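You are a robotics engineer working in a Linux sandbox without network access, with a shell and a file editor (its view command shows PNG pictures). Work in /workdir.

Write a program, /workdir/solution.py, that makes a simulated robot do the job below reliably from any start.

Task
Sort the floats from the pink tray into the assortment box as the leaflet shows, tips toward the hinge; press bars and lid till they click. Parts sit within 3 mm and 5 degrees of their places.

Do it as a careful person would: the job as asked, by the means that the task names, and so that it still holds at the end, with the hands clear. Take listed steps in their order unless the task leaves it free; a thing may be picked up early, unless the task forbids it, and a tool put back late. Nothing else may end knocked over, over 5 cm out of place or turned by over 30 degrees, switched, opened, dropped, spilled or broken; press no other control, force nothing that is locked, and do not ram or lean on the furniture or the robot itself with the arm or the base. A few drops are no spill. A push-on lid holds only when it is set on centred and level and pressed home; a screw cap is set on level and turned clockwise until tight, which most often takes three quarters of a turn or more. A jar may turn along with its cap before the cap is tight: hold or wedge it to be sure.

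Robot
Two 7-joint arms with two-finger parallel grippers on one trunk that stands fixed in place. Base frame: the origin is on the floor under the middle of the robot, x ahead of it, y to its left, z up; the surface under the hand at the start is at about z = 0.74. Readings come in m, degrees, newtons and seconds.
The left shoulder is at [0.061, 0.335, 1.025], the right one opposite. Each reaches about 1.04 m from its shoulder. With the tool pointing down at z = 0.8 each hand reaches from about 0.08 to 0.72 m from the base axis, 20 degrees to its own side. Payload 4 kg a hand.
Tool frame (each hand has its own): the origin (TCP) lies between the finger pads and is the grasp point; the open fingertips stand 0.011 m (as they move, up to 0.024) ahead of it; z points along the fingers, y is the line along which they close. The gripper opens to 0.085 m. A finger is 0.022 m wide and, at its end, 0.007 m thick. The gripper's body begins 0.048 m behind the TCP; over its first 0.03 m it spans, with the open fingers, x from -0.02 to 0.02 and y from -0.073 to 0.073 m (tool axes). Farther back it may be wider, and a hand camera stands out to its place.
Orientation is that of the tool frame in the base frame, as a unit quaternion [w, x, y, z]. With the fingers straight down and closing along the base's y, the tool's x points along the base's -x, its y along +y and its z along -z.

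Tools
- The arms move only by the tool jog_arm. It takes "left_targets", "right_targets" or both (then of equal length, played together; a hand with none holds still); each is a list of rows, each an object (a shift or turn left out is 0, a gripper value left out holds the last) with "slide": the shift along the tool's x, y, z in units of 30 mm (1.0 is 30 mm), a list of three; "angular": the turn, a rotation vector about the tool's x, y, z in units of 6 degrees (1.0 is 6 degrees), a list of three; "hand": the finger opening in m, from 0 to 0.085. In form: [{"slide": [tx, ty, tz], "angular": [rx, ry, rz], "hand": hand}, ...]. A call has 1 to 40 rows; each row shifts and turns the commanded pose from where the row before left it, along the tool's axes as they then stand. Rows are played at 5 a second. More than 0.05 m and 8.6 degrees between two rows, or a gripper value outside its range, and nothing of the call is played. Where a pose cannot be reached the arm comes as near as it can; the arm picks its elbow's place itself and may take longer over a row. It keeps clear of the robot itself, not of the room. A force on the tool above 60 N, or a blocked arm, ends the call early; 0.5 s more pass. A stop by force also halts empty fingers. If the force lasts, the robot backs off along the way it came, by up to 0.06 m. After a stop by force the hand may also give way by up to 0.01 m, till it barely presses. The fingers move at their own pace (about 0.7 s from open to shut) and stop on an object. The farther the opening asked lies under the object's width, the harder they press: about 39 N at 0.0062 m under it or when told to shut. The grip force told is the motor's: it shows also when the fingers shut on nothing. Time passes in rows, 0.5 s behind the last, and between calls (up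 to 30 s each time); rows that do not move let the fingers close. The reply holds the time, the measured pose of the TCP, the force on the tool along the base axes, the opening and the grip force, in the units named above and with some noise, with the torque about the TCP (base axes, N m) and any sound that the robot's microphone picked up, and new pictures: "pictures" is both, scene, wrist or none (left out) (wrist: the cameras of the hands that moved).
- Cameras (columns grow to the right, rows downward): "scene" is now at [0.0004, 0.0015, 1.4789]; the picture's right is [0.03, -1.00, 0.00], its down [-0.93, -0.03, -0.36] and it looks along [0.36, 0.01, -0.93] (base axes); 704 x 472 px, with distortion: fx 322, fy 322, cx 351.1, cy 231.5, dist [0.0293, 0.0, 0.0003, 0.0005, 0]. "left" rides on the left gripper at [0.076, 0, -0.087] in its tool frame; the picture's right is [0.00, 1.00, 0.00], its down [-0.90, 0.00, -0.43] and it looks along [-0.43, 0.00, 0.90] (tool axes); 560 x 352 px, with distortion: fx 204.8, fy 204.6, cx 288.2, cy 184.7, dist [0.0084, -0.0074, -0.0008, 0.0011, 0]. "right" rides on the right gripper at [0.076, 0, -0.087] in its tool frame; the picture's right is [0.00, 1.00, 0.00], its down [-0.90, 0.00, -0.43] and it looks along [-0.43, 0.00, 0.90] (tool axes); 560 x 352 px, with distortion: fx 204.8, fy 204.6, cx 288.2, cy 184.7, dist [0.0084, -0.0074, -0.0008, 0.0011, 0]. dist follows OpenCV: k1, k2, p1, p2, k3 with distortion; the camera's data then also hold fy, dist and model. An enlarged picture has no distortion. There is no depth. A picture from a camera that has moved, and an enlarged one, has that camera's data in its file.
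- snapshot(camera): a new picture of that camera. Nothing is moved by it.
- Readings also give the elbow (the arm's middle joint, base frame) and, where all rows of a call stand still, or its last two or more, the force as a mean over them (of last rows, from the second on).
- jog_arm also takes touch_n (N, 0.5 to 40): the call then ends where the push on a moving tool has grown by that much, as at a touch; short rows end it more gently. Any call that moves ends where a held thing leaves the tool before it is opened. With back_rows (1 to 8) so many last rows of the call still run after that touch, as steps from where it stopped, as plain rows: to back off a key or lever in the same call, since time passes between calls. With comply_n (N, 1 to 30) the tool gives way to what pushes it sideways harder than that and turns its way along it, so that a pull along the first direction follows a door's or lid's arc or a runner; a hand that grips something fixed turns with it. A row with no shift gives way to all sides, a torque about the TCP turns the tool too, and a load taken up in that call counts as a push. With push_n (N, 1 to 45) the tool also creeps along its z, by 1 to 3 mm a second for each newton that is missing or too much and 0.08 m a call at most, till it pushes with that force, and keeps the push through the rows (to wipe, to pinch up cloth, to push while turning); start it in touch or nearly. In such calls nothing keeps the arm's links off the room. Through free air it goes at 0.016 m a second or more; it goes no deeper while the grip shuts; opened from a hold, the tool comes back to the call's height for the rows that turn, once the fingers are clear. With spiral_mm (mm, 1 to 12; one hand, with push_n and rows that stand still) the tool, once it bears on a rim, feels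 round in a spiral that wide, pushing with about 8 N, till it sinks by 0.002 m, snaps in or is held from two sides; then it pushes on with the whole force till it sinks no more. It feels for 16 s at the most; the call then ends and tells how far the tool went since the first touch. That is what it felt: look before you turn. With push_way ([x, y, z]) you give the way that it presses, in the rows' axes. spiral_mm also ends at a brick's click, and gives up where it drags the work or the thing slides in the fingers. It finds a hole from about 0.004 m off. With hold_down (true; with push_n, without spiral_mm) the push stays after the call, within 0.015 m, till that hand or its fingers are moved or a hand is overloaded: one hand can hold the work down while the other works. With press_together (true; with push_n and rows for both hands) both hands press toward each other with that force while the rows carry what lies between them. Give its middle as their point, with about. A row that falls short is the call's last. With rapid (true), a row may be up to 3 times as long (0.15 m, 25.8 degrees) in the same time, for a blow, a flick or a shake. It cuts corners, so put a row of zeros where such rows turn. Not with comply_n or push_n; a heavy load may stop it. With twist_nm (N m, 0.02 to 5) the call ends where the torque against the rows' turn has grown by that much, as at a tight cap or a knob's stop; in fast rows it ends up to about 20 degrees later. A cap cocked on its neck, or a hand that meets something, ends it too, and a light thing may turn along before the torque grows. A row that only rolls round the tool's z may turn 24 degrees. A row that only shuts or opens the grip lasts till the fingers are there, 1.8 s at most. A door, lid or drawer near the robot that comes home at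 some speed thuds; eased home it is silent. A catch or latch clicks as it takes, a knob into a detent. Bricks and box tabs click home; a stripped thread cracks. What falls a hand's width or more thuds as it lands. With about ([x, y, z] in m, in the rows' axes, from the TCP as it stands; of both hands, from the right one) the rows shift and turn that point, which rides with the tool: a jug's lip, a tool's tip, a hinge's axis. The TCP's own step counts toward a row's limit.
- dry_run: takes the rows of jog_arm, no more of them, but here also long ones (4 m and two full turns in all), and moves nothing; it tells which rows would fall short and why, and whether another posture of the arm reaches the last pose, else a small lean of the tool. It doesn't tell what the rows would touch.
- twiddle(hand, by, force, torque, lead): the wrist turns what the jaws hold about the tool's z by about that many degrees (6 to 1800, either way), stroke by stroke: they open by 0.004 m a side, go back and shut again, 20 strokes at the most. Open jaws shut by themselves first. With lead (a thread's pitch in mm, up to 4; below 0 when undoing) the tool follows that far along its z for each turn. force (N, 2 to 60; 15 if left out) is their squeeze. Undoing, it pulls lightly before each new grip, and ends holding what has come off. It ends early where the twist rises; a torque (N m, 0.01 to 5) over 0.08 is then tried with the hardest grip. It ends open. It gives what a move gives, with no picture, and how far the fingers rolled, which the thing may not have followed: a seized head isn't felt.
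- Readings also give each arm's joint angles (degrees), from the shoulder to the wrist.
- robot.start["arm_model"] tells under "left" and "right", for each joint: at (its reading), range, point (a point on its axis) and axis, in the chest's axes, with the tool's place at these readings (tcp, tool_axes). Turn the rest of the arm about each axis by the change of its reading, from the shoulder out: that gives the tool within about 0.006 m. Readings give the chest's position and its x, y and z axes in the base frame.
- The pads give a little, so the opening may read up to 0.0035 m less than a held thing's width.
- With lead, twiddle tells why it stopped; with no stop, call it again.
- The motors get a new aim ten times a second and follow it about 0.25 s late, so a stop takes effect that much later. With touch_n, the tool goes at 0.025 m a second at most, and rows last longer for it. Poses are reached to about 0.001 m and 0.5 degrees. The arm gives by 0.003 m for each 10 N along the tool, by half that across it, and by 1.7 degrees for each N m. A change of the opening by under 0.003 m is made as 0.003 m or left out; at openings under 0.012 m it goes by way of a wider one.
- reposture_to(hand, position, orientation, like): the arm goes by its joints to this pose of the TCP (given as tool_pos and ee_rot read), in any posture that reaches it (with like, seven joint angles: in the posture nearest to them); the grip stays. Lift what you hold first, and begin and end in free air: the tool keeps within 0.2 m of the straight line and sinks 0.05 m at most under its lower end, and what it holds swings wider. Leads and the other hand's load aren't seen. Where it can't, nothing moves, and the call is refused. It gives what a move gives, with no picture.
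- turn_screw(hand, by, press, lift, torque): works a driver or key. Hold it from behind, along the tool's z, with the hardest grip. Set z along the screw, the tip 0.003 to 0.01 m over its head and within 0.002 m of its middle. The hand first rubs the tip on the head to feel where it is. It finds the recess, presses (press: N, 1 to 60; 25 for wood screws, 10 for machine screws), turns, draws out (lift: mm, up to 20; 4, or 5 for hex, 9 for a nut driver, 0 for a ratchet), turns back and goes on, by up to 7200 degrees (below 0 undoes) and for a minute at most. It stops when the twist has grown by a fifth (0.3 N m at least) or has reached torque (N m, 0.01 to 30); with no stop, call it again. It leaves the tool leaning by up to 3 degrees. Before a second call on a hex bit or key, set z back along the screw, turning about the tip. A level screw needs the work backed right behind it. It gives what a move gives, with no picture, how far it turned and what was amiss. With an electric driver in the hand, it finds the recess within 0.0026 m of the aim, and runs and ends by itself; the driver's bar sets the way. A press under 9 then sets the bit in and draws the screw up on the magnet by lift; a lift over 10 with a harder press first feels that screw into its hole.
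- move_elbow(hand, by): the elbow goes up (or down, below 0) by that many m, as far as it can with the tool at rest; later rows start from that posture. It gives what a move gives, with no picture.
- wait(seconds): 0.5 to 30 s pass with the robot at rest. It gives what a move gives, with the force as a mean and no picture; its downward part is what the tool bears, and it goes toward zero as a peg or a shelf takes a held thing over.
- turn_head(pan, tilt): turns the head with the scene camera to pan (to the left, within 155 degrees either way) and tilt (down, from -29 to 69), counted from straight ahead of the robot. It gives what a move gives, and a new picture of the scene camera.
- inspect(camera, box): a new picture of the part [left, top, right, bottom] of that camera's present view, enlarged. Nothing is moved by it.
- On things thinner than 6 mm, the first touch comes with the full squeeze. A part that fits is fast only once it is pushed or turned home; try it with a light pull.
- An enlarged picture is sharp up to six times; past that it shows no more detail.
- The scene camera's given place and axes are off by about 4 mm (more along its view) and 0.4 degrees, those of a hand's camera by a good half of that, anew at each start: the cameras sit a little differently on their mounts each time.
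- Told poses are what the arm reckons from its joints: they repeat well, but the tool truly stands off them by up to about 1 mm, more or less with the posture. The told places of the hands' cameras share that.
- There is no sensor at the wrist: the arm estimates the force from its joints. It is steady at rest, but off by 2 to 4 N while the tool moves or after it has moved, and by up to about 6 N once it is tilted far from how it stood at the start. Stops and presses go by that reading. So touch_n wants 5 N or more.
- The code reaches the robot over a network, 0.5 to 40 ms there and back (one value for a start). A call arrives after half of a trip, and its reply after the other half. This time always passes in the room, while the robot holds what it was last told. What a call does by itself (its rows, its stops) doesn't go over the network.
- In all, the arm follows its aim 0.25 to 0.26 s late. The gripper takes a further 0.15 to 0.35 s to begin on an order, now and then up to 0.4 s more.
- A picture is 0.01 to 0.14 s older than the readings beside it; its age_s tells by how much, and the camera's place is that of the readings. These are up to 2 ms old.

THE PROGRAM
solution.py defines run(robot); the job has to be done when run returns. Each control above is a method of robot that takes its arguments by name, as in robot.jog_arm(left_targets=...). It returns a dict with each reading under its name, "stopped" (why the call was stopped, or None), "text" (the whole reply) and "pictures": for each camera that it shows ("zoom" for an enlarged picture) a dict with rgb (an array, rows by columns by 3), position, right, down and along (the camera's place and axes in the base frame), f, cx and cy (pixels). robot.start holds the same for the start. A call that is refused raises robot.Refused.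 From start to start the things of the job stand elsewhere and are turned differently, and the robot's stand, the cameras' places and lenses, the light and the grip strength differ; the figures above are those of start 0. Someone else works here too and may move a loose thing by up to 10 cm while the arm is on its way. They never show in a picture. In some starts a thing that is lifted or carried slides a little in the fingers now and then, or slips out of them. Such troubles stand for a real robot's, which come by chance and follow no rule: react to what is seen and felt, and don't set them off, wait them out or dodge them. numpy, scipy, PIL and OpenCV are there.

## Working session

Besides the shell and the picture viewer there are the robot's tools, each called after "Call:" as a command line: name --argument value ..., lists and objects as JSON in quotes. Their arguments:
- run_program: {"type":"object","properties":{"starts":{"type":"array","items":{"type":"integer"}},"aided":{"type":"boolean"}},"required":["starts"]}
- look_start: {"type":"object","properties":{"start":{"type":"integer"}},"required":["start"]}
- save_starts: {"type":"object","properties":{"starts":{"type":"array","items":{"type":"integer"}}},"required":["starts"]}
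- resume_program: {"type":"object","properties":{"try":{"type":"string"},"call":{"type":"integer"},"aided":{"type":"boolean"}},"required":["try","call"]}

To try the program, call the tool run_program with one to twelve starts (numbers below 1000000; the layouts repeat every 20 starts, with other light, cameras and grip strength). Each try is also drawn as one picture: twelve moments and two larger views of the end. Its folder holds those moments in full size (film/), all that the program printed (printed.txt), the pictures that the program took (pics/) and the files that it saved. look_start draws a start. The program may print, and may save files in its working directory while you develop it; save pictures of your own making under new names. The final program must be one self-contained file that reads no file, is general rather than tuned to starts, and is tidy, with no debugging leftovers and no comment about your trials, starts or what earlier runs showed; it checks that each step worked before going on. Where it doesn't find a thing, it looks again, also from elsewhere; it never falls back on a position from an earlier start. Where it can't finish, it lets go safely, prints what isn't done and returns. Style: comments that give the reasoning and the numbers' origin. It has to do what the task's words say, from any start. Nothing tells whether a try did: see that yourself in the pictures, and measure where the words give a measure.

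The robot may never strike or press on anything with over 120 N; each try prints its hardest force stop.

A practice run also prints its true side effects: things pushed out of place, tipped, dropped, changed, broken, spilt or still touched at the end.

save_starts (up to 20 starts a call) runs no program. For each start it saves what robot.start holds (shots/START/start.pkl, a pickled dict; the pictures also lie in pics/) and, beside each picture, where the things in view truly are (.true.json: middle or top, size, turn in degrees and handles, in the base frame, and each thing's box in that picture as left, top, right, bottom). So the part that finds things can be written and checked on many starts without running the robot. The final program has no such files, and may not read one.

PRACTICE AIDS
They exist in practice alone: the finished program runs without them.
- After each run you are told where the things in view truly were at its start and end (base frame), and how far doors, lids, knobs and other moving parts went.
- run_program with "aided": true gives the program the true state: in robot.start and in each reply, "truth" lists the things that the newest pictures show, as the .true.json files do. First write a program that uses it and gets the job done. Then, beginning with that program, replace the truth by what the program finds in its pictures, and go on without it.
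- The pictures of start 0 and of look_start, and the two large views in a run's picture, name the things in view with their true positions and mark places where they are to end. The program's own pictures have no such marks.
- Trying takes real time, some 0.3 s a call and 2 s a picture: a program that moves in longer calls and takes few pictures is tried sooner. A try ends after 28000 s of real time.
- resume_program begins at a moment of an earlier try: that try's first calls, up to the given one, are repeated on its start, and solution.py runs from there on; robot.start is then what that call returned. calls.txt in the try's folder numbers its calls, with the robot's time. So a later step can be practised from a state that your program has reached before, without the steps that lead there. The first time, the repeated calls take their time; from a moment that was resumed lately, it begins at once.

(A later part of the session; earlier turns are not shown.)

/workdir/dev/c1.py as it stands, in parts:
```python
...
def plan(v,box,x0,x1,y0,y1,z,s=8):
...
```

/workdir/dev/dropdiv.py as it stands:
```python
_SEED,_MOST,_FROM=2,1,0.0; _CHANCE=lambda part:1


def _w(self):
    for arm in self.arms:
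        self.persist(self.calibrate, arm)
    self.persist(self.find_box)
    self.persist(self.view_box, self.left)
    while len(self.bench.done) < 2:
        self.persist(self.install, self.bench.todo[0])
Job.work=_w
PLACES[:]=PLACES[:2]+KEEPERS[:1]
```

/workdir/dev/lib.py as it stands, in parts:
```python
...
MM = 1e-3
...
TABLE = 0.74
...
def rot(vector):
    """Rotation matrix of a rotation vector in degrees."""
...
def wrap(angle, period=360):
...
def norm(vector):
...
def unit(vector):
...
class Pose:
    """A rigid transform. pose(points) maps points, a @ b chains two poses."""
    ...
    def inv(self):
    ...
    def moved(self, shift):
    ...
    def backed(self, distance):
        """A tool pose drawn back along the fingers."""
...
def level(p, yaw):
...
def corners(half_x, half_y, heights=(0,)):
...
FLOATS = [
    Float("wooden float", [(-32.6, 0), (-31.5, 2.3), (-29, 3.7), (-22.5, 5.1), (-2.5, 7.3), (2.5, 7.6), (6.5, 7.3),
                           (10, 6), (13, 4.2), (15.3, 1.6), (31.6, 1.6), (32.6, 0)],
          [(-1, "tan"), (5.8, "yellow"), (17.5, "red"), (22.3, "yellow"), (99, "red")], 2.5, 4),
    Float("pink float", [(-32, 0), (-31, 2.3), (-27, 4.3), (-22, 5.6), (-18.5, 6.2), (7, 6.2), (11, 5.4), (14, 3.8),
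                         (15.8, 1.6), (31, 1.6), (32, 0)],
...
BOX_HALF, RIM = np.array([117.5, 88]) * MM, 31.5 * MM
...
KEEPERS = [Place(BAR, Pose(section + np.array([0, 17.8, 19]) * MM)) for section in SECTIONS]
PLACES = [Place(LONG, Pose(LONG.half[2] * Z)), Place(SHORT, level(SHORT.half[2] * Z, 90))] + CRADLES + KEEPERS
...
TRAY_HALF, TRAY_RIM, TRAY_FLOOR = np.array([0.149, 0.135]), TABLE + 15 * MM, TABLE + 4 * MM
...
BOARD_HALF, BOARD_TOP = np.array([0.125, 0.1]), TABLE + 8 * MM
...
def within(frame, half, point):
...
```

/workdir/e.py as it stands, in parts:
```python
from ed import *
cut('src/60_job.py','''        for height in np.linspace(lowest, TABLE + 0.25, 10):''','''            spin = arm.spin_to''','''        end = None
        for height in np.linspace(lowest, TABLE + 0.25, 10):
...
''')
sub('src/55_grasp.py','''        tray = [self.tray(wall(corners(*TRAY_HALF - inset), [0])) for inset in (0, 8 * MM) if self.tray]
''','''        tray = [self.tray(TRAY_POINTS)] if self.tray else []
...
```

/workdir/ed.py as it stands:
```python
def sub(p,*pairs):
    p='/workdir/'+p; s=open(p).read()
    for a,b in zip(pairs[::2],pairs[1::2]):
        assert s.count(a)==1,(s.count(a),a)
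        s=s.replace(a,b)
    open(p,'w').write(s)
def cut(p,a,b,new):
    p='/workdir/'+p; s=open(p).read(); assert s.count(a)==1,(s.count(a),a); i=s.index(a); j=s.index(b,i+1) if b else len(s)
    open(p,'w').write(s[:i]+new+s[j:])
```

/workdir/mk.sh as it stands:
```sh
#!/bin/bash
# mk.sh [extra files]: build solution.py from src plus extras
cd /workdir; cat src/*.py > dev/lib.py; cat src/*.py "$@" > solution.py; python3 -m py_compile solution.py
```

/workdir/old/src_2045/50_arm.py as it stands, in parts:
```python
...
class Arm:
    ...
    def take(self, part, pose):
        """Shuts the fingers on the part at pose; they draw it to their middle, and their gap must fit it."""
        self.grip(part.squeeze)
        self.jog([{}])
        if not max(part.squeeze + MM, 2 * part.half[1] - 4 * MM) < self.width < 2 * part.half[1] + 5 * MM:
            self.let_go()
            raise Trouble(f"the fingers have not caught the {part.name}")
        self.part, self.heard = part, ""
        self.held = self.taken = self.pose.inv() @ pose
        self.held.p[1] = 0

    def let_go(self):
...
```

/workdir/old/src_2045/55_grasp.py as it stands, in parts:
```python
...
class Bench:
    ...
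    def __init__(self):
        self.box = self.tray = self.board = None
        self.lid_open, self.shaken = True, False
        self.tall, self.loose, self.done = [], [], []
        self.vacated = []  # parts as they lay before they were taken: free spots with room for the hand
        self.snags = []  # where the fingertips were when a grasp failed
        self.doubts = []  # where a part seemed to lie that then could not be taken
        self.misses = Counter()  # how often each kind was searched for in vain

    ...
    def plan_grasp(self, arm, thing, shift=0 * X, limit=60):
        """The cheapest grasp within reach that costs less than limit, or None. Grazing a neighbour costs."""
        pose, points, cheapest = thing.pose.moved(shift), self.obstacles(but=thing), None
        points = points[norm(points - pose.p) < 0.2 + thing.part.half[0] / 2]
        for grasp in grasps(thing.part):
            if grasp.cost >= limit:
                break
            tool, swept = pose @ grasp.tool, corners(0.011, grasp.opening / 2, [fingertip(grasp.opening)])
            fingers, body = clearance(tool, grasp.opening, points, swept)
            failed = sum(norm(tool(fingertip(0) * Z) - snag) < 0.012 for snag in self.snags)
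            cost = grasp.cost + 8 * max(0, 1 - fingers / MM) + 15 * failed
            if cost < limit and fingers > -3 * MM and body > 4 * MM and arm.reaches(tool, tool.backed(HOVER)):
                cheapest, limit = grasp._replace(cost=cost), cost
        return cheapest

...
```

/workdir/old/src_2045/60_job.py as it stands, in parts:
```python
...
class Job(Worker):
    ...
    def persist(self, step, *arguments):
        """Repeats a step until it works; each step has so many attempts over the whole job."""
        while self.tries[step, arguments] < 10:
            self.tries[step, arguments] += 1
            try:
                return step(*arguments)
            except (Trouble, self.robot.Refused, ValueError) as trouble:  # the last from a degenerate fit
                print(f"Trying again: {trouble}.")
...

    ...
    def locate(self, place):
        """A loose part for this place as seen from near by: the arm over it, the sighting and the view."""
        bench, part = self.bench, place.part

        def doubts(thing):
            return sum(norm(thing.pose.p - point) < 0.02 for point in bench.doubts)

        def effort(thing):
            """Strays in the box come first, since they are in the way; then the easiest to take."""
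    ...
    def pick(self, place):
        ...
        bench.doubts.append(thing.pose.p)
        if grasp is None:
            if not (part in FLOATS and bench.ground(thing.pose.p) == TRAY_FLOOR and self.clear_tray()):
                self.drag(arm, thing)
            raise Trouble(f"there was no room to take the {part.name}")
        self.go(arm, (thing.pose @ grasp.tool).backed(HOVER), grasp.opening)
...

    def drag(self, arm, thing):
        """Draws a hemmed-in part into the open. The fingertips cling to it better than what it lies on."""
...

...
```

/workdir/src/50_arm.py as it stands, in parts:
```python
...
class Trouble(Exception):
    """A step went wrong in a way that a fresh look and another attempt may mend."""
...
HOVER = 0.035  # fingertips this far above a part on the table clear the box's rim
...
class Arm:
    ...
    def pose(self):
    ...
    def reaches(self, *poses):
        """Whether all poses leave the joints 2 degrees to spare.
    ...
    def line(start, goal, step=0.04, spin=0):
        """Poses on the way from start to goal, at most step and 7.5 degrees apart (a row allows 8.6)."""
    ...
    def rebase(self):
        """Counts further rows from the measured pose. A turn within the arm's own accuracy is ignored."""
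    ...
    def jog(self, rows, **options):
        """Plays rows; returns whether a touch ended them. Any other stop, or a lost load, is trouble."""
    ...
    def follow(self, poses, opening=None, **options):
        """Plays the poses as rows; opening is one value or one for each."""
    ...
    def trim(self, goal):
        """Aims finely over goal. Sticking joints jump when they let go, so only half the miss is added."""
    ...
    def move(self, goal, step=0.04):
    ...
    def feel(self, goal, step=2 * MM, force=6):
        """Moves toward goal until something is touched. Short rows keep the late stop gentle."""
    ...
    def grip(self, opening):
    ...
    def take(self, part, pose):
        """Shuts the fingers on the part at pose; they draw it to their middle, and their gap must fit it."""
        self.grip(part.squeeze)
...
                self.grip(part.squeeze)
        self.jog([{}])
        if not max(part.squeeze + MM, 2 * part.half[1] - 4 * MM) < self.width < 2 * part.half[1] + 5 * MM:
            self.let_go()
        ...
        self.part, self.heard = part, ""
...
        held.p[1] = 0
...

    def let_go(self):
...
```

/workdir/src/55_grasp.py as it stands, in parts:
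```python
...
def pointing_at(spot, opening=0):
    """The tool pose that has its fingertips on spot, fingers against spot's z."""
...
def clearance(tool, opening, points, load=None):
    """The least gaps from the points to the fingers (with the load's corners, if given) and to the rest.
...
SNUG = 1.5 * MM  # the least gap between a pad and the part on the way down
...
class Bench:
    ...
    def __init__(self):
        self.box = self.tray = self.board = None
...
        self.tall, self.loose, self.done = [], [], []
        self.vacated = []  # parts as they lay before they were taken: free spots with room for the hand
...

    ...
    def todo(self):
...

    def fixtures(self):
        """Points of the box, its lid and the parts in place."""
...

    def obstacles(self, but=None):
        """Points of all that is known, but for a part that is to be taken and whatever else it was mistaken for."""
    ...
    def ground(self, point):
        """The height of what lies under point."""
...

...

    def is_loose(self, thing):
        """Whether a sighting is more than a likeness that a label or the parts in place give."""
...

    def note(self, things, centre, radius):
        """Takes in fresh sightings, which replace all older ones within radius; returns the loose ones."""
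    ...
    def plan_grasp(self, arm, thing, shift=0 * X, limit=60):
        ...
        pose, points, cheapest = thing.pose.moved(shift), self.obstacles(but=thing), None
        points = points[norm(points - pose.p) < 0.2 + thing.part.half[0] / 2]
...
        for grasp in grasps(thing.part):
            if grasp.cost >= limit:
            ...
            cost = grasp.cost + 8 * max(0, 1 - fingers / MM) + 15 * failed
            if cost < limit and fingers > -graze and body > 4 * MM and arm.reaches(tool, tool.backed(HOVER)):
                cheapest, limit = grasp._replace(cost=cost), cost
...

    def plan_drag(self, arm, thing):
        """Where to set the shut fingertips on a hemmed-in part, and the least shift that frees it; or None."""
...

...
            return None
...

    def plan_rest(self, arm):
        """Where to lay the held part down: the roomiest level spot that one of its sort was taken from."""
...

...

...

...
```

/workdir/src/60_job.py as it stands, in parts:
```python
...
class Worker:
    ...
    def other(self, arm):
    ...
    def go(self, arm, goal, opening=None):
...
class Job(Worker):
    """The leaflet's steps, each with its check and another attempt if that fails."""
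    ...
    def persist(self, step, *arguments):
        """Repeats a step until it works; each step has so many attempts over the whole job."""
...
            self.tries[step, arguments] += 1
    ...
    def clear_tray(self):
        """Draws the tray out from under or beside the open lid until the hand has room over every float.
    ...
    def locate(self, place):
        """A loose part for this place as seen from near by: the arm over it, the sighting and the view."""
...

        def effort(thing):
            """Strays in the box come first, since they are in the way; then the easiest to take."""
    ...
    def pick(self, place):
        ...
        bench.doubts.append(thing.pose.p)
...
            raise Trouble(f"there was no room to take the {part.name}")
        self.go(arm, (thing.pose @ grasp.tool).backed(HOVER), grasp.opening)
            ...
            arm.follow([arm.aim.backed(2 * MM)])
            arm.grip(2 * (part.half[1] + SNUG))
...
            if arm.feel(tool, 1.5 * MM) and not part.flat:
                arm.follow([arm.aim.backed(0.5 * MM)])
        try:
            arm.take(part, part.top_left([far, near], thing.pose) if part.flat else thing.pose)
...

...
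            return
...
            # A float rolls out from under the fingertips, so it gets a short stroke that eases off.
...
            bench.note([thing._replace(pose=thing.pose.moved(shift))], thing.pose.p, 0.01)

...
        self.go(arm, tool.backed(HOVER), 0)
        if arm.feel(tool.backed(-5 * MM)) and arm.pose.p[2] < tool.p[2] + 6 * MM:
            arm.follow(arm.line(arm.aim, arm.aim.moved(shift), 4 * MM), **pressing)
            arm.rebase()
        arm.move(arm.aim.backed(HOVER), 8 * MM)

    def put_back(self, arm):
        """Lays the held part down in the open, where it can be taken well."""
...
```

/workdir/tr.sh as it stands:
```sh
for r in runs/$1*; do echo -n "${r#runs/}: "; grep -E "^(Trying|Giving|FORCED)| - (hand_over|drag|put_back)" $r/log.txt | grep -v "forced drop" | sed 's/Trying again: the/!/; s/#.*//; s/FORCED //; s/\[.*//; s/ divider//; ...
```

```bash
cd /workdir && python3 - <<'E'
from ed import *
sub('src/55_grasp.py',
'''        self.lid_open, self.shaken = True, False
''','''        self.lid_open, self.shaken, self.board_drawn = True, False, False
''',
'''        points = points[norm(points - pose.p) < 0.2 + thing.part.half[0] / 2]
''','''        points = points[norm(points - pose.p) < 0.2 + thing.part.half[0] / 2]
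        graze = MM if thing.part.flat else 3 * MM
''',
'''fingers > -3 * MM and body''','''fingers > -graze and body''',
'''    def plan_rest(self, arm):''','''    def plan_widening(self, arm, thing):
        """The same for the board, if the part lies in the gap between it and the box, which may be too narrow."""
        board, point = self.board, thing.pose.p
        if (self.board_drawn or not board or self.ground(point) != TABLE
                or not (within(board, BOARD_HALF + 0.045, point) and within(self.box, BOX_HALF + 0.045, point))):
            return None
        points = self.obstacles()
        tools = [pointing_at(board @ level(x * MM * X, 180)) for x in (0, -15, 15, -30, 30)]
        tool = max(tools, key=lambda tool: (arm.reaches(tool), min(0.01, *clearance(tool, 0, points))))
        # It is moved once only, by less than the 50 mm that the task allows.
        return tool, 0.035 * board.R[:, 1] * np.sign(board.R[:, 1] @ (board.p - self.box.p))

    def plan_rest(self, arm):''')
cut('src/60_job.py','''    def drag(self, arm, thing):''','''    def put_back''','''    def make_room(self, arm, thing):
        """Frees a hemmed-in part by moving the tray, the board or the part itself."""
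        bench, rolls = self.bench, thing.part in FLOATS
        if rolls and bench.ground(thing.pose.p) == TRAY_FLOOR and self.clear_tray():
            return
        if plan := bench.plan_widening(arm, thing):
            bench.board_drawn = True
            self.drag(arm, *plan, push_n=10)
            bench.board = bench.board.moved(plan[1])
            bench.loose = [other for other in bench.loose if other is thing or other.part in FLOATS]
        elif plan := bench.plan_drag(arm, thing):
            # A float rolls out from under the fingertips, so it gets a short stroke that eases off.
            shift = 0.02 * unit(plan[1]) + 3 * MM * Z if rolls else plan[1]
            self.drag(arm, plan[0], shift, **({} if rolls else {"push_n": 6, "comply_n": 15}))
            bench.note([thing._replace(pose=thing.pose.moved(shift))], thing.pose.p, 0.01)

    def drag(self, arm, tool, shift, **pressing):
        """Draws a thing along with the shut fingertips, which cling to it better than what it lies on."""
        self.go(arm, tool.backed(HOVER), 0)
        if arm.feel(tool.backed(-5 * MM)) and arm.pose.p[2] < tool.p[2] + 6 * MM:
            arm.follow(arm.line(arm.aim, arm.aim.moved(shift), 4 * MM), **pressing)
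            arm.rebase()
        arm.move(arm.aim.backed(HOVER), 8 * MM)

''')
sub('src/60_job.py',
'''        if grasp is None:
            if not (part in FLOATS and bench.ground(thing.pose.p) == TRAY_FLOOR and self.clear_tray()):
                self.drag(arm, thing)
''','''        # A flat part that escaped the fingers twice may lie beside something low that is not on record.
        if grasp is None or part.flat and bench.doubted(thing) % 3 == 0:
            self.make_room(arm, thing)
''',
'''            arm.grip(2 * (part.half[1] + SNUG))
            if arm.feel(tool, 1.5 * MM) and not part.flat:
                arm.follow([arm.aim.backed(0.5 * MM)])
''','''            arm.grip(2 * (part.half[1] + SNUG))
            if part.flat:
                arm.trim(tool)
            if arm.feel(tool, 1.5 * MM) and not part.flat:
                arm.follow([arm.aim.backed(0.5 * MM)])
''',
'''        def doubts(thing):
            return sum(norm(thing.pose.p - point) < 0.02 for point in bench.doubts)

''','',
'''        bench, part = self.bench, place.part

        def effort''','''        bench, part, doubts = self.bench, place.part, self.bench.doubted

        def effort''',
'''while self.tries[step, arguments] < 10:''','''while self.tries[step, arguments] < 15:''')
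sub('src/55_grasp.py','''    def is_loose(self, thing):''','''    def doubted(self, thing):
        return sum(norm(thing.pose.p - point) < 0.02 for point in self.doubts)

    def is_loose(self, thing):''')
sub('src/50_arm.py','''        self.grip(part.squeeze)
        self.jog([{}])
''','''        self.grip(part.squeeze)
        for _ in range(8 * part.flat):
            if self.width > 2 * part.half[1] + 2 * MM:  # the fingertips have met the ribs that it lies on
                self.grip(self.width + 4 * MM)
                self.follow([self.aim.backed(MM)])
                self.grip(part.squeeze)
        self.jog([{}])
''',
'''        self.held = self.taken = self.pose.inv() @ pose
        self.held.p[1] = 0
''','''        self.held = self.taken = held = self.pose.inv() @ pose
        held.p[1] = 0
        if part not in FLOATS:  # its flat sides come to lie against the pads
            held.R = rot(np.degrees(np.arcsin(np.cross(held.R[:, 1], np.sign(held.R[1, 1]) * Y)))) @ held.R
''')
E
./mk.sh dev/hook.py dev/drop.py dev/dropdiv.py; sed -i "s/'check_box','drag')/'check_box','drag','make_room')/" dev/hook.py; ./mk.sh dev/hook.py dev/drop.py dev/dropdiv.py; awk 'length>120' src/*.py; grep -n "def pick" -A48 src/60_job.py | head -20
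```

```text
309:    def pick(self, place):
310-        """Grips a loose part for this place where it lies; returns the arm, the sighting and the grasp."""
311-        bench = self.bench
312-        arm, thing, far = self.locate(place)
313-        part, grasp = thing.part, bench.plan_grasp(arm, thing)
314-        bench.doubts.append(thing.pose.p)
315-        # A flat part that escaped the fingers twice may lie beside something low that is not on record.
316-        if grasp is None or part.flat and bench.doubted(thing) % 3 == 0:
317-            self.make_room(arm, thing)
318-            raise Trouble(f"there was no room to take the {part.name}")
319-        self.go(arm, (thing.pose @ grasp.tool).backed(HOVER), grasp.opening)
320-        bench.loose.remove(thing)
321-        # A second look tells that it is still there and, together with the first, how high it lies.
322-        near = arm.look(thing.pose(corners(part.half[0] + 0.012, 0.025, (-part.half[2], part.half[2]))))
323-        pose = part.fit([far, near], thing.pose, (2, 2, 5 if part in FLOATS else 2, 0.2, 3, 3)).pose
324-        if part in FLOATS:
325-            resting = part.lying(pose, bench.ground(pose.p))
326-            if abs(resting.p[2] - pose.p[2]) < 3.5 * MM:
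327-                pose = resting
328-        thing = part.fit([near], pose, (0.5, 1, 0, 0, 0, 1))
```

```bash
cd /workdir && python3 - <<'E'
from ed import *
sub('src/60_job.py','''            bench.board_drawn = True
            self.drag(arm, *plan, push_n=10)
            bench.board = bench.board.moved(plan[1])
            bench.loose = [other for other in bench.loose if other is thing or other.part in FLOATS]
''','''            self.drag(arm, *plan, push_n=10)
            bench.note_board(plan[1])
''')
sub('src/55_grasp.py','''    def fixtures(self):''','''    def note_board(self, shift):
        """The board has been drawn aside, so what lay on it has to be looked for afresh."""
        self.loose, self.vacated = ([thing for thing in things if self.ground(thing.pose.p) != BOARD_TOP]
                                    for things in (self.loose, self.vacated))
        self.board, self.board_drawn = self.board.moved(shift), True

    def fixtures(self):''')
E
cat > dev/dropgap.py <<'E'


def _w(self):
    for arm in self.arms:
        self.persist(self.calibrate, arm)
    self.persist(self.find_box)
    self.persist(self.view_box, self.left)
    while len(self.bench.done) < 2:
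        self.persist(self.install, self.bench.todo[0])
Job.work=_w
PLACES[:]=PLACES[:2]+KEEPERS[:1]
_ins=Job.insert; _st={}
def _in(self,arm,place):
    if not _st:
        _st['r']=np.random.default_rng(int(self.robot.start['pictures']['scene']['rgb'].sum())+1); _st['k']=int(_st['r'].integers(2))
    r=_st['r']
    if PLACES.index(place)==_st['k']:
        _st['k']=-1; b=self.bench
        wall_y=b.box(corners(*BOX_HALF))[:,1]; wall_y=np.sort(wall_y)[:2].mean(); edge=b.board.p[1]+0.1
        spot=level((b.box.p[0]+r.uniform(0,.03),r.uniform(max(edge+.005,wall_y-.04),wall_y-.012),TABLE+.06),wrap(b.box.yaw,90)/2+(arm.pose@arm.held).yaw)
        self.go(arm,spot@arm.held.inv()); part,arm.part=arm.part,None; arm.grip(.015)
        print('FORCED DROP',part.name,b.box.inv()(spot.p)/MM,'gap',(wall_y-edge)/MM)
        raise Trouble('forced drop')
    return _ins(self,arm,place)
Job.insert=_in
_pr=print
def print(*a,**k):
    if str(a[0]).startswith('Trying'): _b.print(*a,file=_log)
    else: _pr(*a)
E
./mk.sh dev/hook.py dev/dropgap.py
```

```text
(no output)
```

Call:
run_program --starts '[200,211,208,201,216,204]' --aided true

```text
start 200: the program ran to its end; ended at 144 s after 83 calls; force stops 0; side effects: none; picture: runs/040_start200/film.png
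truly, at the start (base frame, m): assortment box middle [0.377, 0.094, 0.757], turned -88.0 degrees; big wooden float middle [0.523, 0.283, 0.751], turned -7.0 degrees; big wooden float middle [0.523, 0.393, 0.751], turned 13.0 degrees; big wooden float middle [0.35, 0.283, 0.751], turned -169.0 degrees; big pink float middle [0.523, 0.338, 0.75], turned 170.0 degrees; big pink float middle [0.523, 0.448, 0.75], turned -7.0 degrees; big pink float middle [0.351, 0.338, 0.75], turned 7.0 degrees; big lime float middle [0.437, 0.448, 0.751], turned 177.0 degrees; big lime float middle [0.352, 0.393, 0.751], turned 178.0 degrees; big lime float middle [0.35, 0.448, 0.751], turned -16.0 degrees; big orange float middle [0.435, 0.393, 0.753], turned -3.0 degrees; big orange float middle [0.435, 0.283, 0.753], turned -13.0 degrees; big orange float middle [0.435, 0.337, 0.753], turned 14.0 degrees; long divider middle [0.422, -0.095, 0.761], turned 0.0 degrees; short divider middle [0.422, -0.135, 0.761], turned 0.0 degrees; keeper bar middle [0.4, -0.334, 0.746], turned -176.0 degrees
truly, at the end (base frame, m): assortment box middle [0.378, 0.094, 0.757], turned -88.0 degrees; big wooden float middle [0.523, 0.283, 0.751], turned -7.0 degrees; big wooden float middle [0.523, 0.393, 0.751], turned 13.0 degrees; big wooden float middle [0.35, 0.283, 0.751], turned -169.0 degrees; big pink float middle [0.523, 0.338, 0.75], turned 170.0 degrees; big pink float middle [0.523, 0.448, 0.75], turned -7.0 degrees; big pink float middle [0.351, 0.338, 0.75], turned 7.0 degrees; big lime float middle [0.437, 0.448, 0.751], turned 177.0 degrees; big lime float middle [0.352, 0.393, 0.751], turned 178.0 degrees; big lime float middle [0.35, 0.448, 0.751], turned -16.0 degrees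; big orange float middle [0.435, 0.393, 0.753], turned -3.0 degrees; big orange float middle [0.435, 0.283, 0.753], turned -13.0 degrees; big orange float middle [0.435, 0.337, 0.753], turned 14.0 degrees; long divider middle [0.378, 0.095, 0.756], turned -88.0 degrees; short divider middle [0.378, 0.095, 0.756], turned 2.0 degrees; keeper bar middle [0.4, -0.334, 0.746], turned -176.0 degrees
Not done: keeper bar, lid

start 211: the program ran to its end; ended at 162 s after 99 calls; force stops 0; side effects: none; picture: runs/040_start211/film.png
truly, at the start (base frame, m): assortment box middle [0.326, 0.073, 0.757], turned -84.0 degrees; big wooden float middle [0.475, 0.281, 0.751], turned -8.0 degrees; big wooden float middle [0.477, 0.391, 0.751], turned 12.0 degrees; big wooden float middle [0.302, 0.284, 0.751], turned -170.0 degrees; big pink float middle [0.475, 0.336, 0.75], turned 169.0 degrees; big pink float middle [0.478, 0.446, 0.75], turned -8.0 degrees; big pink float middle [0.304, 0.339, 0.75], turned 6.0 degrees; big lime float middle [0.392, 0.447, 0.751], turned 176.0 degrees; big lime float middle [0.305, 0.394, 0.751], turned 177.0 degrees; big lime float middle [0.305, 0.449, 0.751], turned -17.0 degrees; big orange float middle [0.389, 0.392, 0.753], turned -4.0 degrees; big orange float middle [0.387, 0.283, 0.753], turned -14.0 degrees; big orange float middle [0.404, 0.336, 0.753], turned 40.0 degrees; long divider middle [0.372, -0.095, 0.761], turned 0.0 degrees; short divider middle [0.372, -0.135, 0.761], turned 0.0 degrees; keeper bar middle [0.309, -0.323, 0.746], turned 158.0 degrees
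truly, at the end (base frame, m): assortment box middle [0.325, 0.073, 0.757], turned -84.0 degrees; big wooden float middle [0.475, 0.281, 0.751], turned -8.0 degrees; big wooden float middle [0.477, 0.391, 0.751], turned 12.0 degrees; big wooden float middle [0.302, 0.284, 0.751], turned -170.0 degrees; big pink float middle [0.475, 0.336, 0.75], turned 169.0 degrees; big pink float middle [0.478, 0.446, 0.75], turned -8.0 degrees; big pink float middle [0.304, 0.339, 0.75], turned 6.0 degrees; big lime float middle [0.392, 0.447, 0.751], turned 176.0 degrees; big lime float middle [0.305, 0.394, 0.751], turned 177.0 degrees; big lime float middle [0.305, 0.449, 0.751], turned -17.0 degrees; big orange float middle [0.389, 0.392, 0.753], turned -4.0 degrees; big orange float middle [0.387, 0.283, 0.753], turned -14.0 degrees; big orange float middle [0.404, 0.336, 0.753], turned 40.0 degrees; long divider middle [0.326, 0.073, 0.756], turned 96.0 degrees; short divider middle [0.326, 0.073, 0.756], turned 6.0 degrees; keeper bar middle [0.309, -0.323, 0.746], turned 158.0 degrees
Not done: keeper bar, lid

start 208: the program ran to its end; ended at 224 s after 122 calls; force stops 0; side effects: none; picture: runs/040_start208/film.png
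truly, at the start (base frame, m): assortment box middle [0.419, -0.03, 0.757], turned -91.0 degrees; big wooden float middle [0.563, 0.177, 0.751], turned -10.0 degrees; big wooden float middle [0.569, 0.287, 0.751], turned 9.0 degrees; big wooden float middle [0.39, 0.187, 0.751], turned -173.0 degrees; big pink float middle [0.565, 0.232, 0.75], turned 167.0 degrees; big pink float middle [0.572, 0.342, 0.75], turned -10.0 degrees; big pink float middle [0.394, 0.242, 0.75], turned 4.0 degrees; big lime float middle [0.487, 0.347, 0.751], turned 174.0 degrees; big lime float middle [0.398, 0.297, 0.751], turned 174.0 degrees; big lime float middle [0.4, 0.352, 0.751], turned -19.0 degrees; big orange float middle [0.481, 0.292, 0.753], turned -6.0 degrees; big orange float middle [0.475, 0.182, 0.753], turned -16.0 degrees; big orange float middle [0.481, 0.246, 0.753], turned -136.0 degrees; long divider middle [0.472, -0.195, 0.761], turned 0.0 degrees; short divider middle [0.472, -0.235, 0.761], turned 0.0 degrees; keeper bar middle [0.348, -0.262, 0.754], turned -84.0 degrees
truly, at the end (base frame, m): assortment box middle [0.42, -0.029, 0.757], turned -92.0 degrees; big wooden float middle [0.563, 0.177, 0.751], turned -10.0 degrees; big wooden float middle [0.569, 0.287, 0.751], turned 9.0 degrees; big wooden float middle [0.39, 0.187, 0.751], turned -173.0 degrees; big pink float middle [0.565, 0.232, 0.75], turned 167.0 degrees; big pink float middle [0.572, 0.342, 0.75], turned -10.0 degrees; big pink float middle [0.394, 0.242, 0.75], turned 4.0 degrees; big lime float middle [0.487, 0.347, 0.751], turned 174.0 degrees; big lime float middle [0.398, 0.297, 0.751], turned 174.0 degrees; big lime float middle [0.4, 0.352, 0.751], turned -19.0 degrees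; big orange float middle [0.481, 0.292, 0.753], turned -6.0 degrees; big orange float middle [0.475, 0.182, 0.753], turned -16.0 degrees; big orange float middle [0.481, 0.246, 0.753], turned -136.0 degrees; long divider middle [0.42, -0.028, 0.756], turned 88.0 degrees; short divider middle [0.42, -0.028, 0.756], turned -2.0 degrees; keeper bar middle [0.348, -0.262, 0.754], turned -84.0 degrees
Not done: keeper bar, lid

start 201: the program ran to its end; ended at 144 s after 89 calls; force stops 0; side effects: none; picture: runs/040_start201/film.png
truly, at the start (base frame, m): assortment box middle [0.488, 0.04, 0.757], turned -82.0 degrees; big wooden float middle [0.623, 0.232, 0.751], turned -7.0 degrees; big wooden float middle [0.623, 0.343, 0.751], turned 13.0 degrees; big wooden float middle [0.451, 0.232, 0.751], turned -169.0 degrees; big pink float middle [0.623, 0.288, 0.75], turned 170.0 degrees; big pink float middle [0.623, 0.397, 0.75], turned -7.0 degrees; big pink float middle [0.451, 0.288, 0.75], turned 7.0 degrees; big lime float middle [0.538, 0.397, 0.751], turned 177.0 degrees; big lime float middle [0.452, 0.342, 0.751], turned 178.0 degrees; big lime float middle [0.45, 0.398, 0.751], turned -16.0 degrees; big orange float middle [0.535, 0.343, 0.753], turned -3.0 degrees; big orange float middle [0.535, 0.233, 0.753], turned -13.0 degrees; big orange float middle [0.535, 0.287, 0.753], turned 14.0 degrees; long divider middle [0.518, -0.147, 0.761], turned 1.0 degrees; short divider middle [0.519, -0.187, 0.761], turned 1.0 degrees; keeper bar middle [0.454, -0.248, 0.754], turned 1.0 degrees
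truly, at the end (base frame, m): assortment box middle [0.488, 0.04, 0.757], turned -82.0 degrees; big wooden float middle [0.623, 0.232, 0.751], turned -7.0 degrees; big wooden float middle [0.623, 0.343, 0.751], turned 13.0 degrees; big wooden float middle [0.451, 0.232, 0.751], turned -169.0 degrees; big pink float middle [0.623, 0.288, 0.75], turned 170.0 degrees; big pink float middle [0.623, 0.397, 0.75], turned -7.0 degrees; big pink float middle [0.451, 0.288, 0.75], turned 7.0 degrees; big lime float middle [0.538, 0.397, 0.751], turned 177.0 degrees; big lime float middle [0.452, 0.342, 0.751], turned 178.0 degrees; big lime float middle [0.45, 0.398, 0.751], turned -16.0 degrees; big orange float middle [0.535, 0.343, 0.753], turned -3.0 degrees; big orange float middle [0.535, 0.233, 0.753], turned -13.0 degrees; big orange float middle [0.535, 0.287, 0.753], turned 14.0 degrees; long divider middle [0.488, 0.04, 0.756], turned -82.0 degrees; short divider middle [0.488, 0.04, 0.756], turned 8.0 degrees; keeper bar middle [0.454, -0.248, 0.754], turned 1.0 degrees
Not done: keeper bar, lid

start 216: the program ran to its end; ended at 166 s after 94 calls; force stops 0; side effects: none; picture: runs/040_start216/film.png
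truly, at the start (base frame, m): assortment box middle [0.43, 0.029, 0.757], turned -83.0 degrees; big wooden float middle [0.573, 0.233, 0.751], turned -7.0 degrees; big wooden float middle [0.573, 0.343, 0.751], turned 13.0 degrees; big wooden float middle [0.4, 0.233, 0.751], turned -169.0 degrees; big pink float middle [0.573, 0.288, 0.75], turned 170.0 degrees; big pink float middle [0.573, 0.398, 0.75], turned -7.0 degrees; big pink float middle [0.401, 0.288, 0.75], turned 7.0 degrees; big lime float middle [0.488, 0.398, 0.751], turned 177.0 degrees; big lime float middle [0.402, 0.343, 0.751], turned 178.0 degrees; big lime float middle [0.4, 0.398, 0.751], turned -16.0 degrees; big orange float middle [0.501, 0.339, 0.753], turned -106.0 degrees; big orange float middle [0.485, 0.233, 0.753], turned -13.0 degrees; big orange float middle [0.485, 0.287, 0.753], turned 14.0 degrees; long divider middle [0.472, -0.145, 0.761], turned 0.0 degrees; short divider middle [0.472, -0.185, 0.761], turned 0.0 degrees; keeper bar middle [0.449, -0.35, 0.746], turned -169.0 degrees
truly, at the end (base frame, m): assortment box middle [0.431, 0.029, 0.757], turned -83.0 degrees; big wooden float middle [0.573, 0.233, 0.751], turned -7.0 degrees; big wooden float middle [0.573, 0.343, 0.751], turned 13.0 degrees; big wooden float middle [0.4, 0.233, 0.751], turned -169.0 degrees; big pink float middle [0.573, 0.288, 0.75], turned 170.0 degrees; big pink float middle [0.573, 0.398, 0.75], turned -7.0 degrees; big pink float middle [0.401, 0.288, 0.75], turned 7.0 degrees; big lime float middle [0.488, 0.398, 0.751], turned 177.0 degrees; big lime float middle [0.402, 0.343, 0.751], turned 178.0 degrees; big lime float middle [0.4, 0.398, 0.751], turned -16.0 degrees; big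 orange float middle [0.501, 0.339, 0.753], turned -106.0 degrees; big orange float middle [0.485, 0.233, 0.753], turned -13.0 degrees; big orange float middle [0.485, 0.287, 0.753], turned 14.0 degrees; long divider middle [0.431, 0.029, 0.756], turned 97.0 degrees; short divider middle [0.431, 0.029, 0.756], turned 7.0 degrees; keeper bar middle [0.449, -0.35, 0.746], turned -169.0 degrees
Not done: keeper bar, lid

start 204: the program ran to its end; ended at 162 s after 95 calls; force stops 0; side effects: none; picture: runs/040_start204/film.png
truly, at the start (base frame, m): assortment box middle [0.483, 0.02, 0.757], turned -94.0 degrees; big wooden float middle [0.623, 0.233, 0.751], turned -7.0 degrees; big wooden float middle [0.623, 0.343, 0.751], turned 13.0 degrees; big wooden float middle [0.45, 0.233, 0.751], turned -169.0 degrees; big pink float middle [0.623, 0.288, 0.75], turned 170.0 degrees; big pink float middle [0.623, 0.398, 0.75], turned -7.0 degrees; big pink float middle [0.451, 0.288, 0.75], turned 7.0 degrees; big lime float middle [0.538, 0.398, 0.751], turned 177.0 degrees; big lime float middle [0.452, 0.343, 0.751], turned 178.0 degrees; big lime float middle [0.45, 0.398, 0.751], turned -16.0 degrees; big orange float middle [0.545, 0.341, 0.753], turned -26.0 degrees; big orange float middle [0.535, 0.233, 0.753], turned -13.0 degrees; big orange float middle [0.535, 0.287, 0.753], turned 14.0 degrees; long divider middle [0.522, -0.145, 0.761], turned 0.0 degrees; short divider middle [0.522, -0.185, 0.761], turned 0.0 degrees; keeper bar middle [0.424, -0.3, 0.754], turned -94.0 degrees
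truly, at the end (base frame, m): assortment box middle [0.482, 0.02, 0.757], turned -94.0 degrees; big wooden float middle [0.623, 0.233, 0.751], turned -7.0 degrees; big wooden float middle [0.623, 0.343, 0.751], turned 13.0 degrees; big wooden float middle [0.45, 0.233, 0.751], turned -169.0 degrees; big pink float middle [0.623, 0.288, 0.75], turned 170.0 degrees; big pink float middle [0.623, 0.398, 0.75], turned -7.0 degrees; big pink float middle [0.451, 0.288, 0.75], turned 7.0 degrees; big lime float middle [0.538, 0.398, 0.751], turned 177.0 degrees; big lime float middle [0.452, 0.343, 0.751], turned 178.0 degrees; big lime float middle [0.45, 0.398, 0.751], turned -16.0 degrees; big orange float middle [0.545, 0.341, 0.753], turned -26.0 degrees; big orange float middle [0.535, 0.233, 0.753], turned -13.0 degrees; big orange float middle [0.535, 0.287, 0.753], turned 14.0 degrees; long divider middle [0.483, 0.02, 0.756], turned 86.0 degrees; short divider middle [0.483, 0.02, 0.756], turned -4.0 degrees; keeper bar middle [0.424, -0.3, 0.754], turned -94.0 degrees
Not done: keeper bar, lid
```

```bash
cd /workdir && bash tr.sh 040; for s in 200 211 208 201 216 204; do echo "#### $s"; awk '/FORCED/{f=1} f' runs/040_start$s/log.txt | grep -E "FORCED|grasp|dragplan|push_n': (6|10)|Trying|fit pick.*d \(-?0.0 " | cut -c1-150 | head -7; done
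```

```text
040_start200: DROP short ;
040_start201: DROP long ;
040_start204: DROP short ;
040_start208: DROP long ; - put_back ;
040_start211: DROP long ;
040_start216: DROP long ;
#### 200
FORCED DROP short divider [141.7  18.   57.2] gap 51.65415939908935
Trying again: forced drop.
  grasp ('(-16.0 0.0 25.5|180.0 0.0 0.0)', 15, True, 0.0)
  fit pick short divider (395.4 -46.7 752.7|0.8 0.1 -179.3) 1.00 d (-0.0 0.0 0.0|0.0 -0.0 -0.0) err [-0.6  0.3 -0.3] -0
#### 211
FORCED DROP long divider [140.6  -6.7  57.2] gap 30.12974474708776
Trying again: forced drop.
  grasp ('(-30.0 -0.0 25.5|0.0 180.0 0.0)', 15, True, 1.0)
  fit pick long divider (334.0 -67.6 754.0|-0.7 0.1 -178.0) 0.86 d (0.0 -0.4 -0.4|0.0 -0.4 -0.1) err [ 0.  -0.6  1. ] 0
  fit pick long divider (334.0 -67.6 754.0|-0.7 0.1 -178.0) 0.95 d (-0.0 -0.0 0.0|0.0 -0.0 0.0) err [ 0.  -0.6  1. ] 0
  grasp ('(-16.0 0.0 25.5|180.0 0.0 0.0)', 15, True, 0.0)
  fit pick short divider (372.1 -135.0 761.9|0.9 -0.0 179.9) 1.00 d (-0.0 -0.0 0.0|0.0 0.0 0.0) err [ 0.1 -0.   0.9] -0
#### 208
FORCED DROP long divider [132.8   3.9  57.2] gap 27.406481120781088
Trying again: forced drop.
  grasp ('(30.0 6.2 24.7|166.0 0.0 0.0)', 9, False, 23.8)
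  fit pick long divider (419.5 -162.2 753.7|-0.1 0.0 179.4) 0.98 d (0.0 -0.0 -0.0|-0.0 0.0 -0.0) err [-0.5  0.8  0.7] 0
  grasp ('(30.0 0.0 25.5|180.0 0.0 0.0)', 15, True, 0.0)
  grasp ('(-16.0 0.0 25.5|180.0 0.0 0.0)', 15, True, 0.0)
#### 201
FORCED DROP long divider [135.9  -0.5  57.2] gap 50.3689248814586
Trying again: forced drop.
  grasp ('(30.0 0.0 25.5|180.0 0.0 0.0)', 6, True, 2.7)
  fit pick long divider (506.4 -95.0 753.9|-0.2 0.1 -175.4) 0.96 d (0.0 -0.4 -0.4|0.0 -0.1 0.1) err [ 0.4 -0.   0.9] -0
  fit pick long divider (506.3 -94.9 753.9|-0.2 0.1 -175.3) 1.00 d (0.0 -0.1 0.0|-0.0 0.0 0.1) err [0.3 0.1 0.9] -0
  grasp ('(-16.0 0.0 25.5|180.0 0.0 0.0)', 15, True, 0.0)
  fit pick short divider (519.5 -186.7 762.3|-0.8 0.0 -179.5) 1.00 d (-0.0 -0.1 0.0|0.0 0.0 0.1) err [0.5 0.3 1.3] -0
#### 216
FORCED DROP long divider [146.2  -9.5  57.2] gap 36.536872021108834
Trying again: forced drop.
  grasp ('(30.0 0.0 25.5|180.0 0.0 0.0)', 15, True, 0.0)
  fit pick long divider (438.4 -116.8 753.2|-0.4 -0.0 -176.6) 0.92 d (0.0 -0.3 0.0|0.0 -0.0 0.2) err [-0.6  1.2 -0.8] 0
  grasp ('(-16.0 0.0 25.5|180.0 0.0 0.0)', 15, True, 0.0)
  fit pick short divider (472.4 -183.9 762.0|1.5 0.0 179.8) 1.00 d (0.0 -0.1 0.0|0.0 -0.0 0.1) err [0.4 1.1 1. ] -0
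#### 204
FORCED DROP short divider [138.5  21.   57.2] gap 28.337560029269127
Trying again: forced drop.
  grasp ('(-16.0 0.0 25.5|180.0 0.0 0.0)', 6, True, 2.7)
  fit pick short divider (487.5 -117.7 753.4|-0.5 0.0 177.3) 0.95 d (-0.0 0.1 -0.1|0.0 0.3 0.0) err [-0.5  0.3 -0.6] 0
  fit pick short divider (487.6 -117.7 753.4|-0.5 0.0 177.3) 1.00 d (-0.0 0.1 0.0|0.0 0.0 -0.0) err [-0.4  0.3 -0.6] 0
```

```bash
cd /workdir && python3 - <<'E'
from ed import *
sub('dev/dropgap.py','''        self.go(arm,spot@arm.held.inv()); part,arm.part=arm.part,None; arm.grip(.015)
''','''        way=r.choice([-1,1]); spot=Pose(spot.p+(0,(wall_y+edge)/2+r.uniform(-.004,.006)+way*.003-spot.p[1],-.015),spot.R@rot(way*22*np.sign(spot.R[0,0])*X))
        self.go(arm,spot@arm.held.inv()); part,arm.part=arm.part,None; arm.grip(.02); arm.move(arm.aim.backed(.03))
''')
E
./mk.sh dev/hook.py dev/dropgap.py
```

```text
(no output)
```

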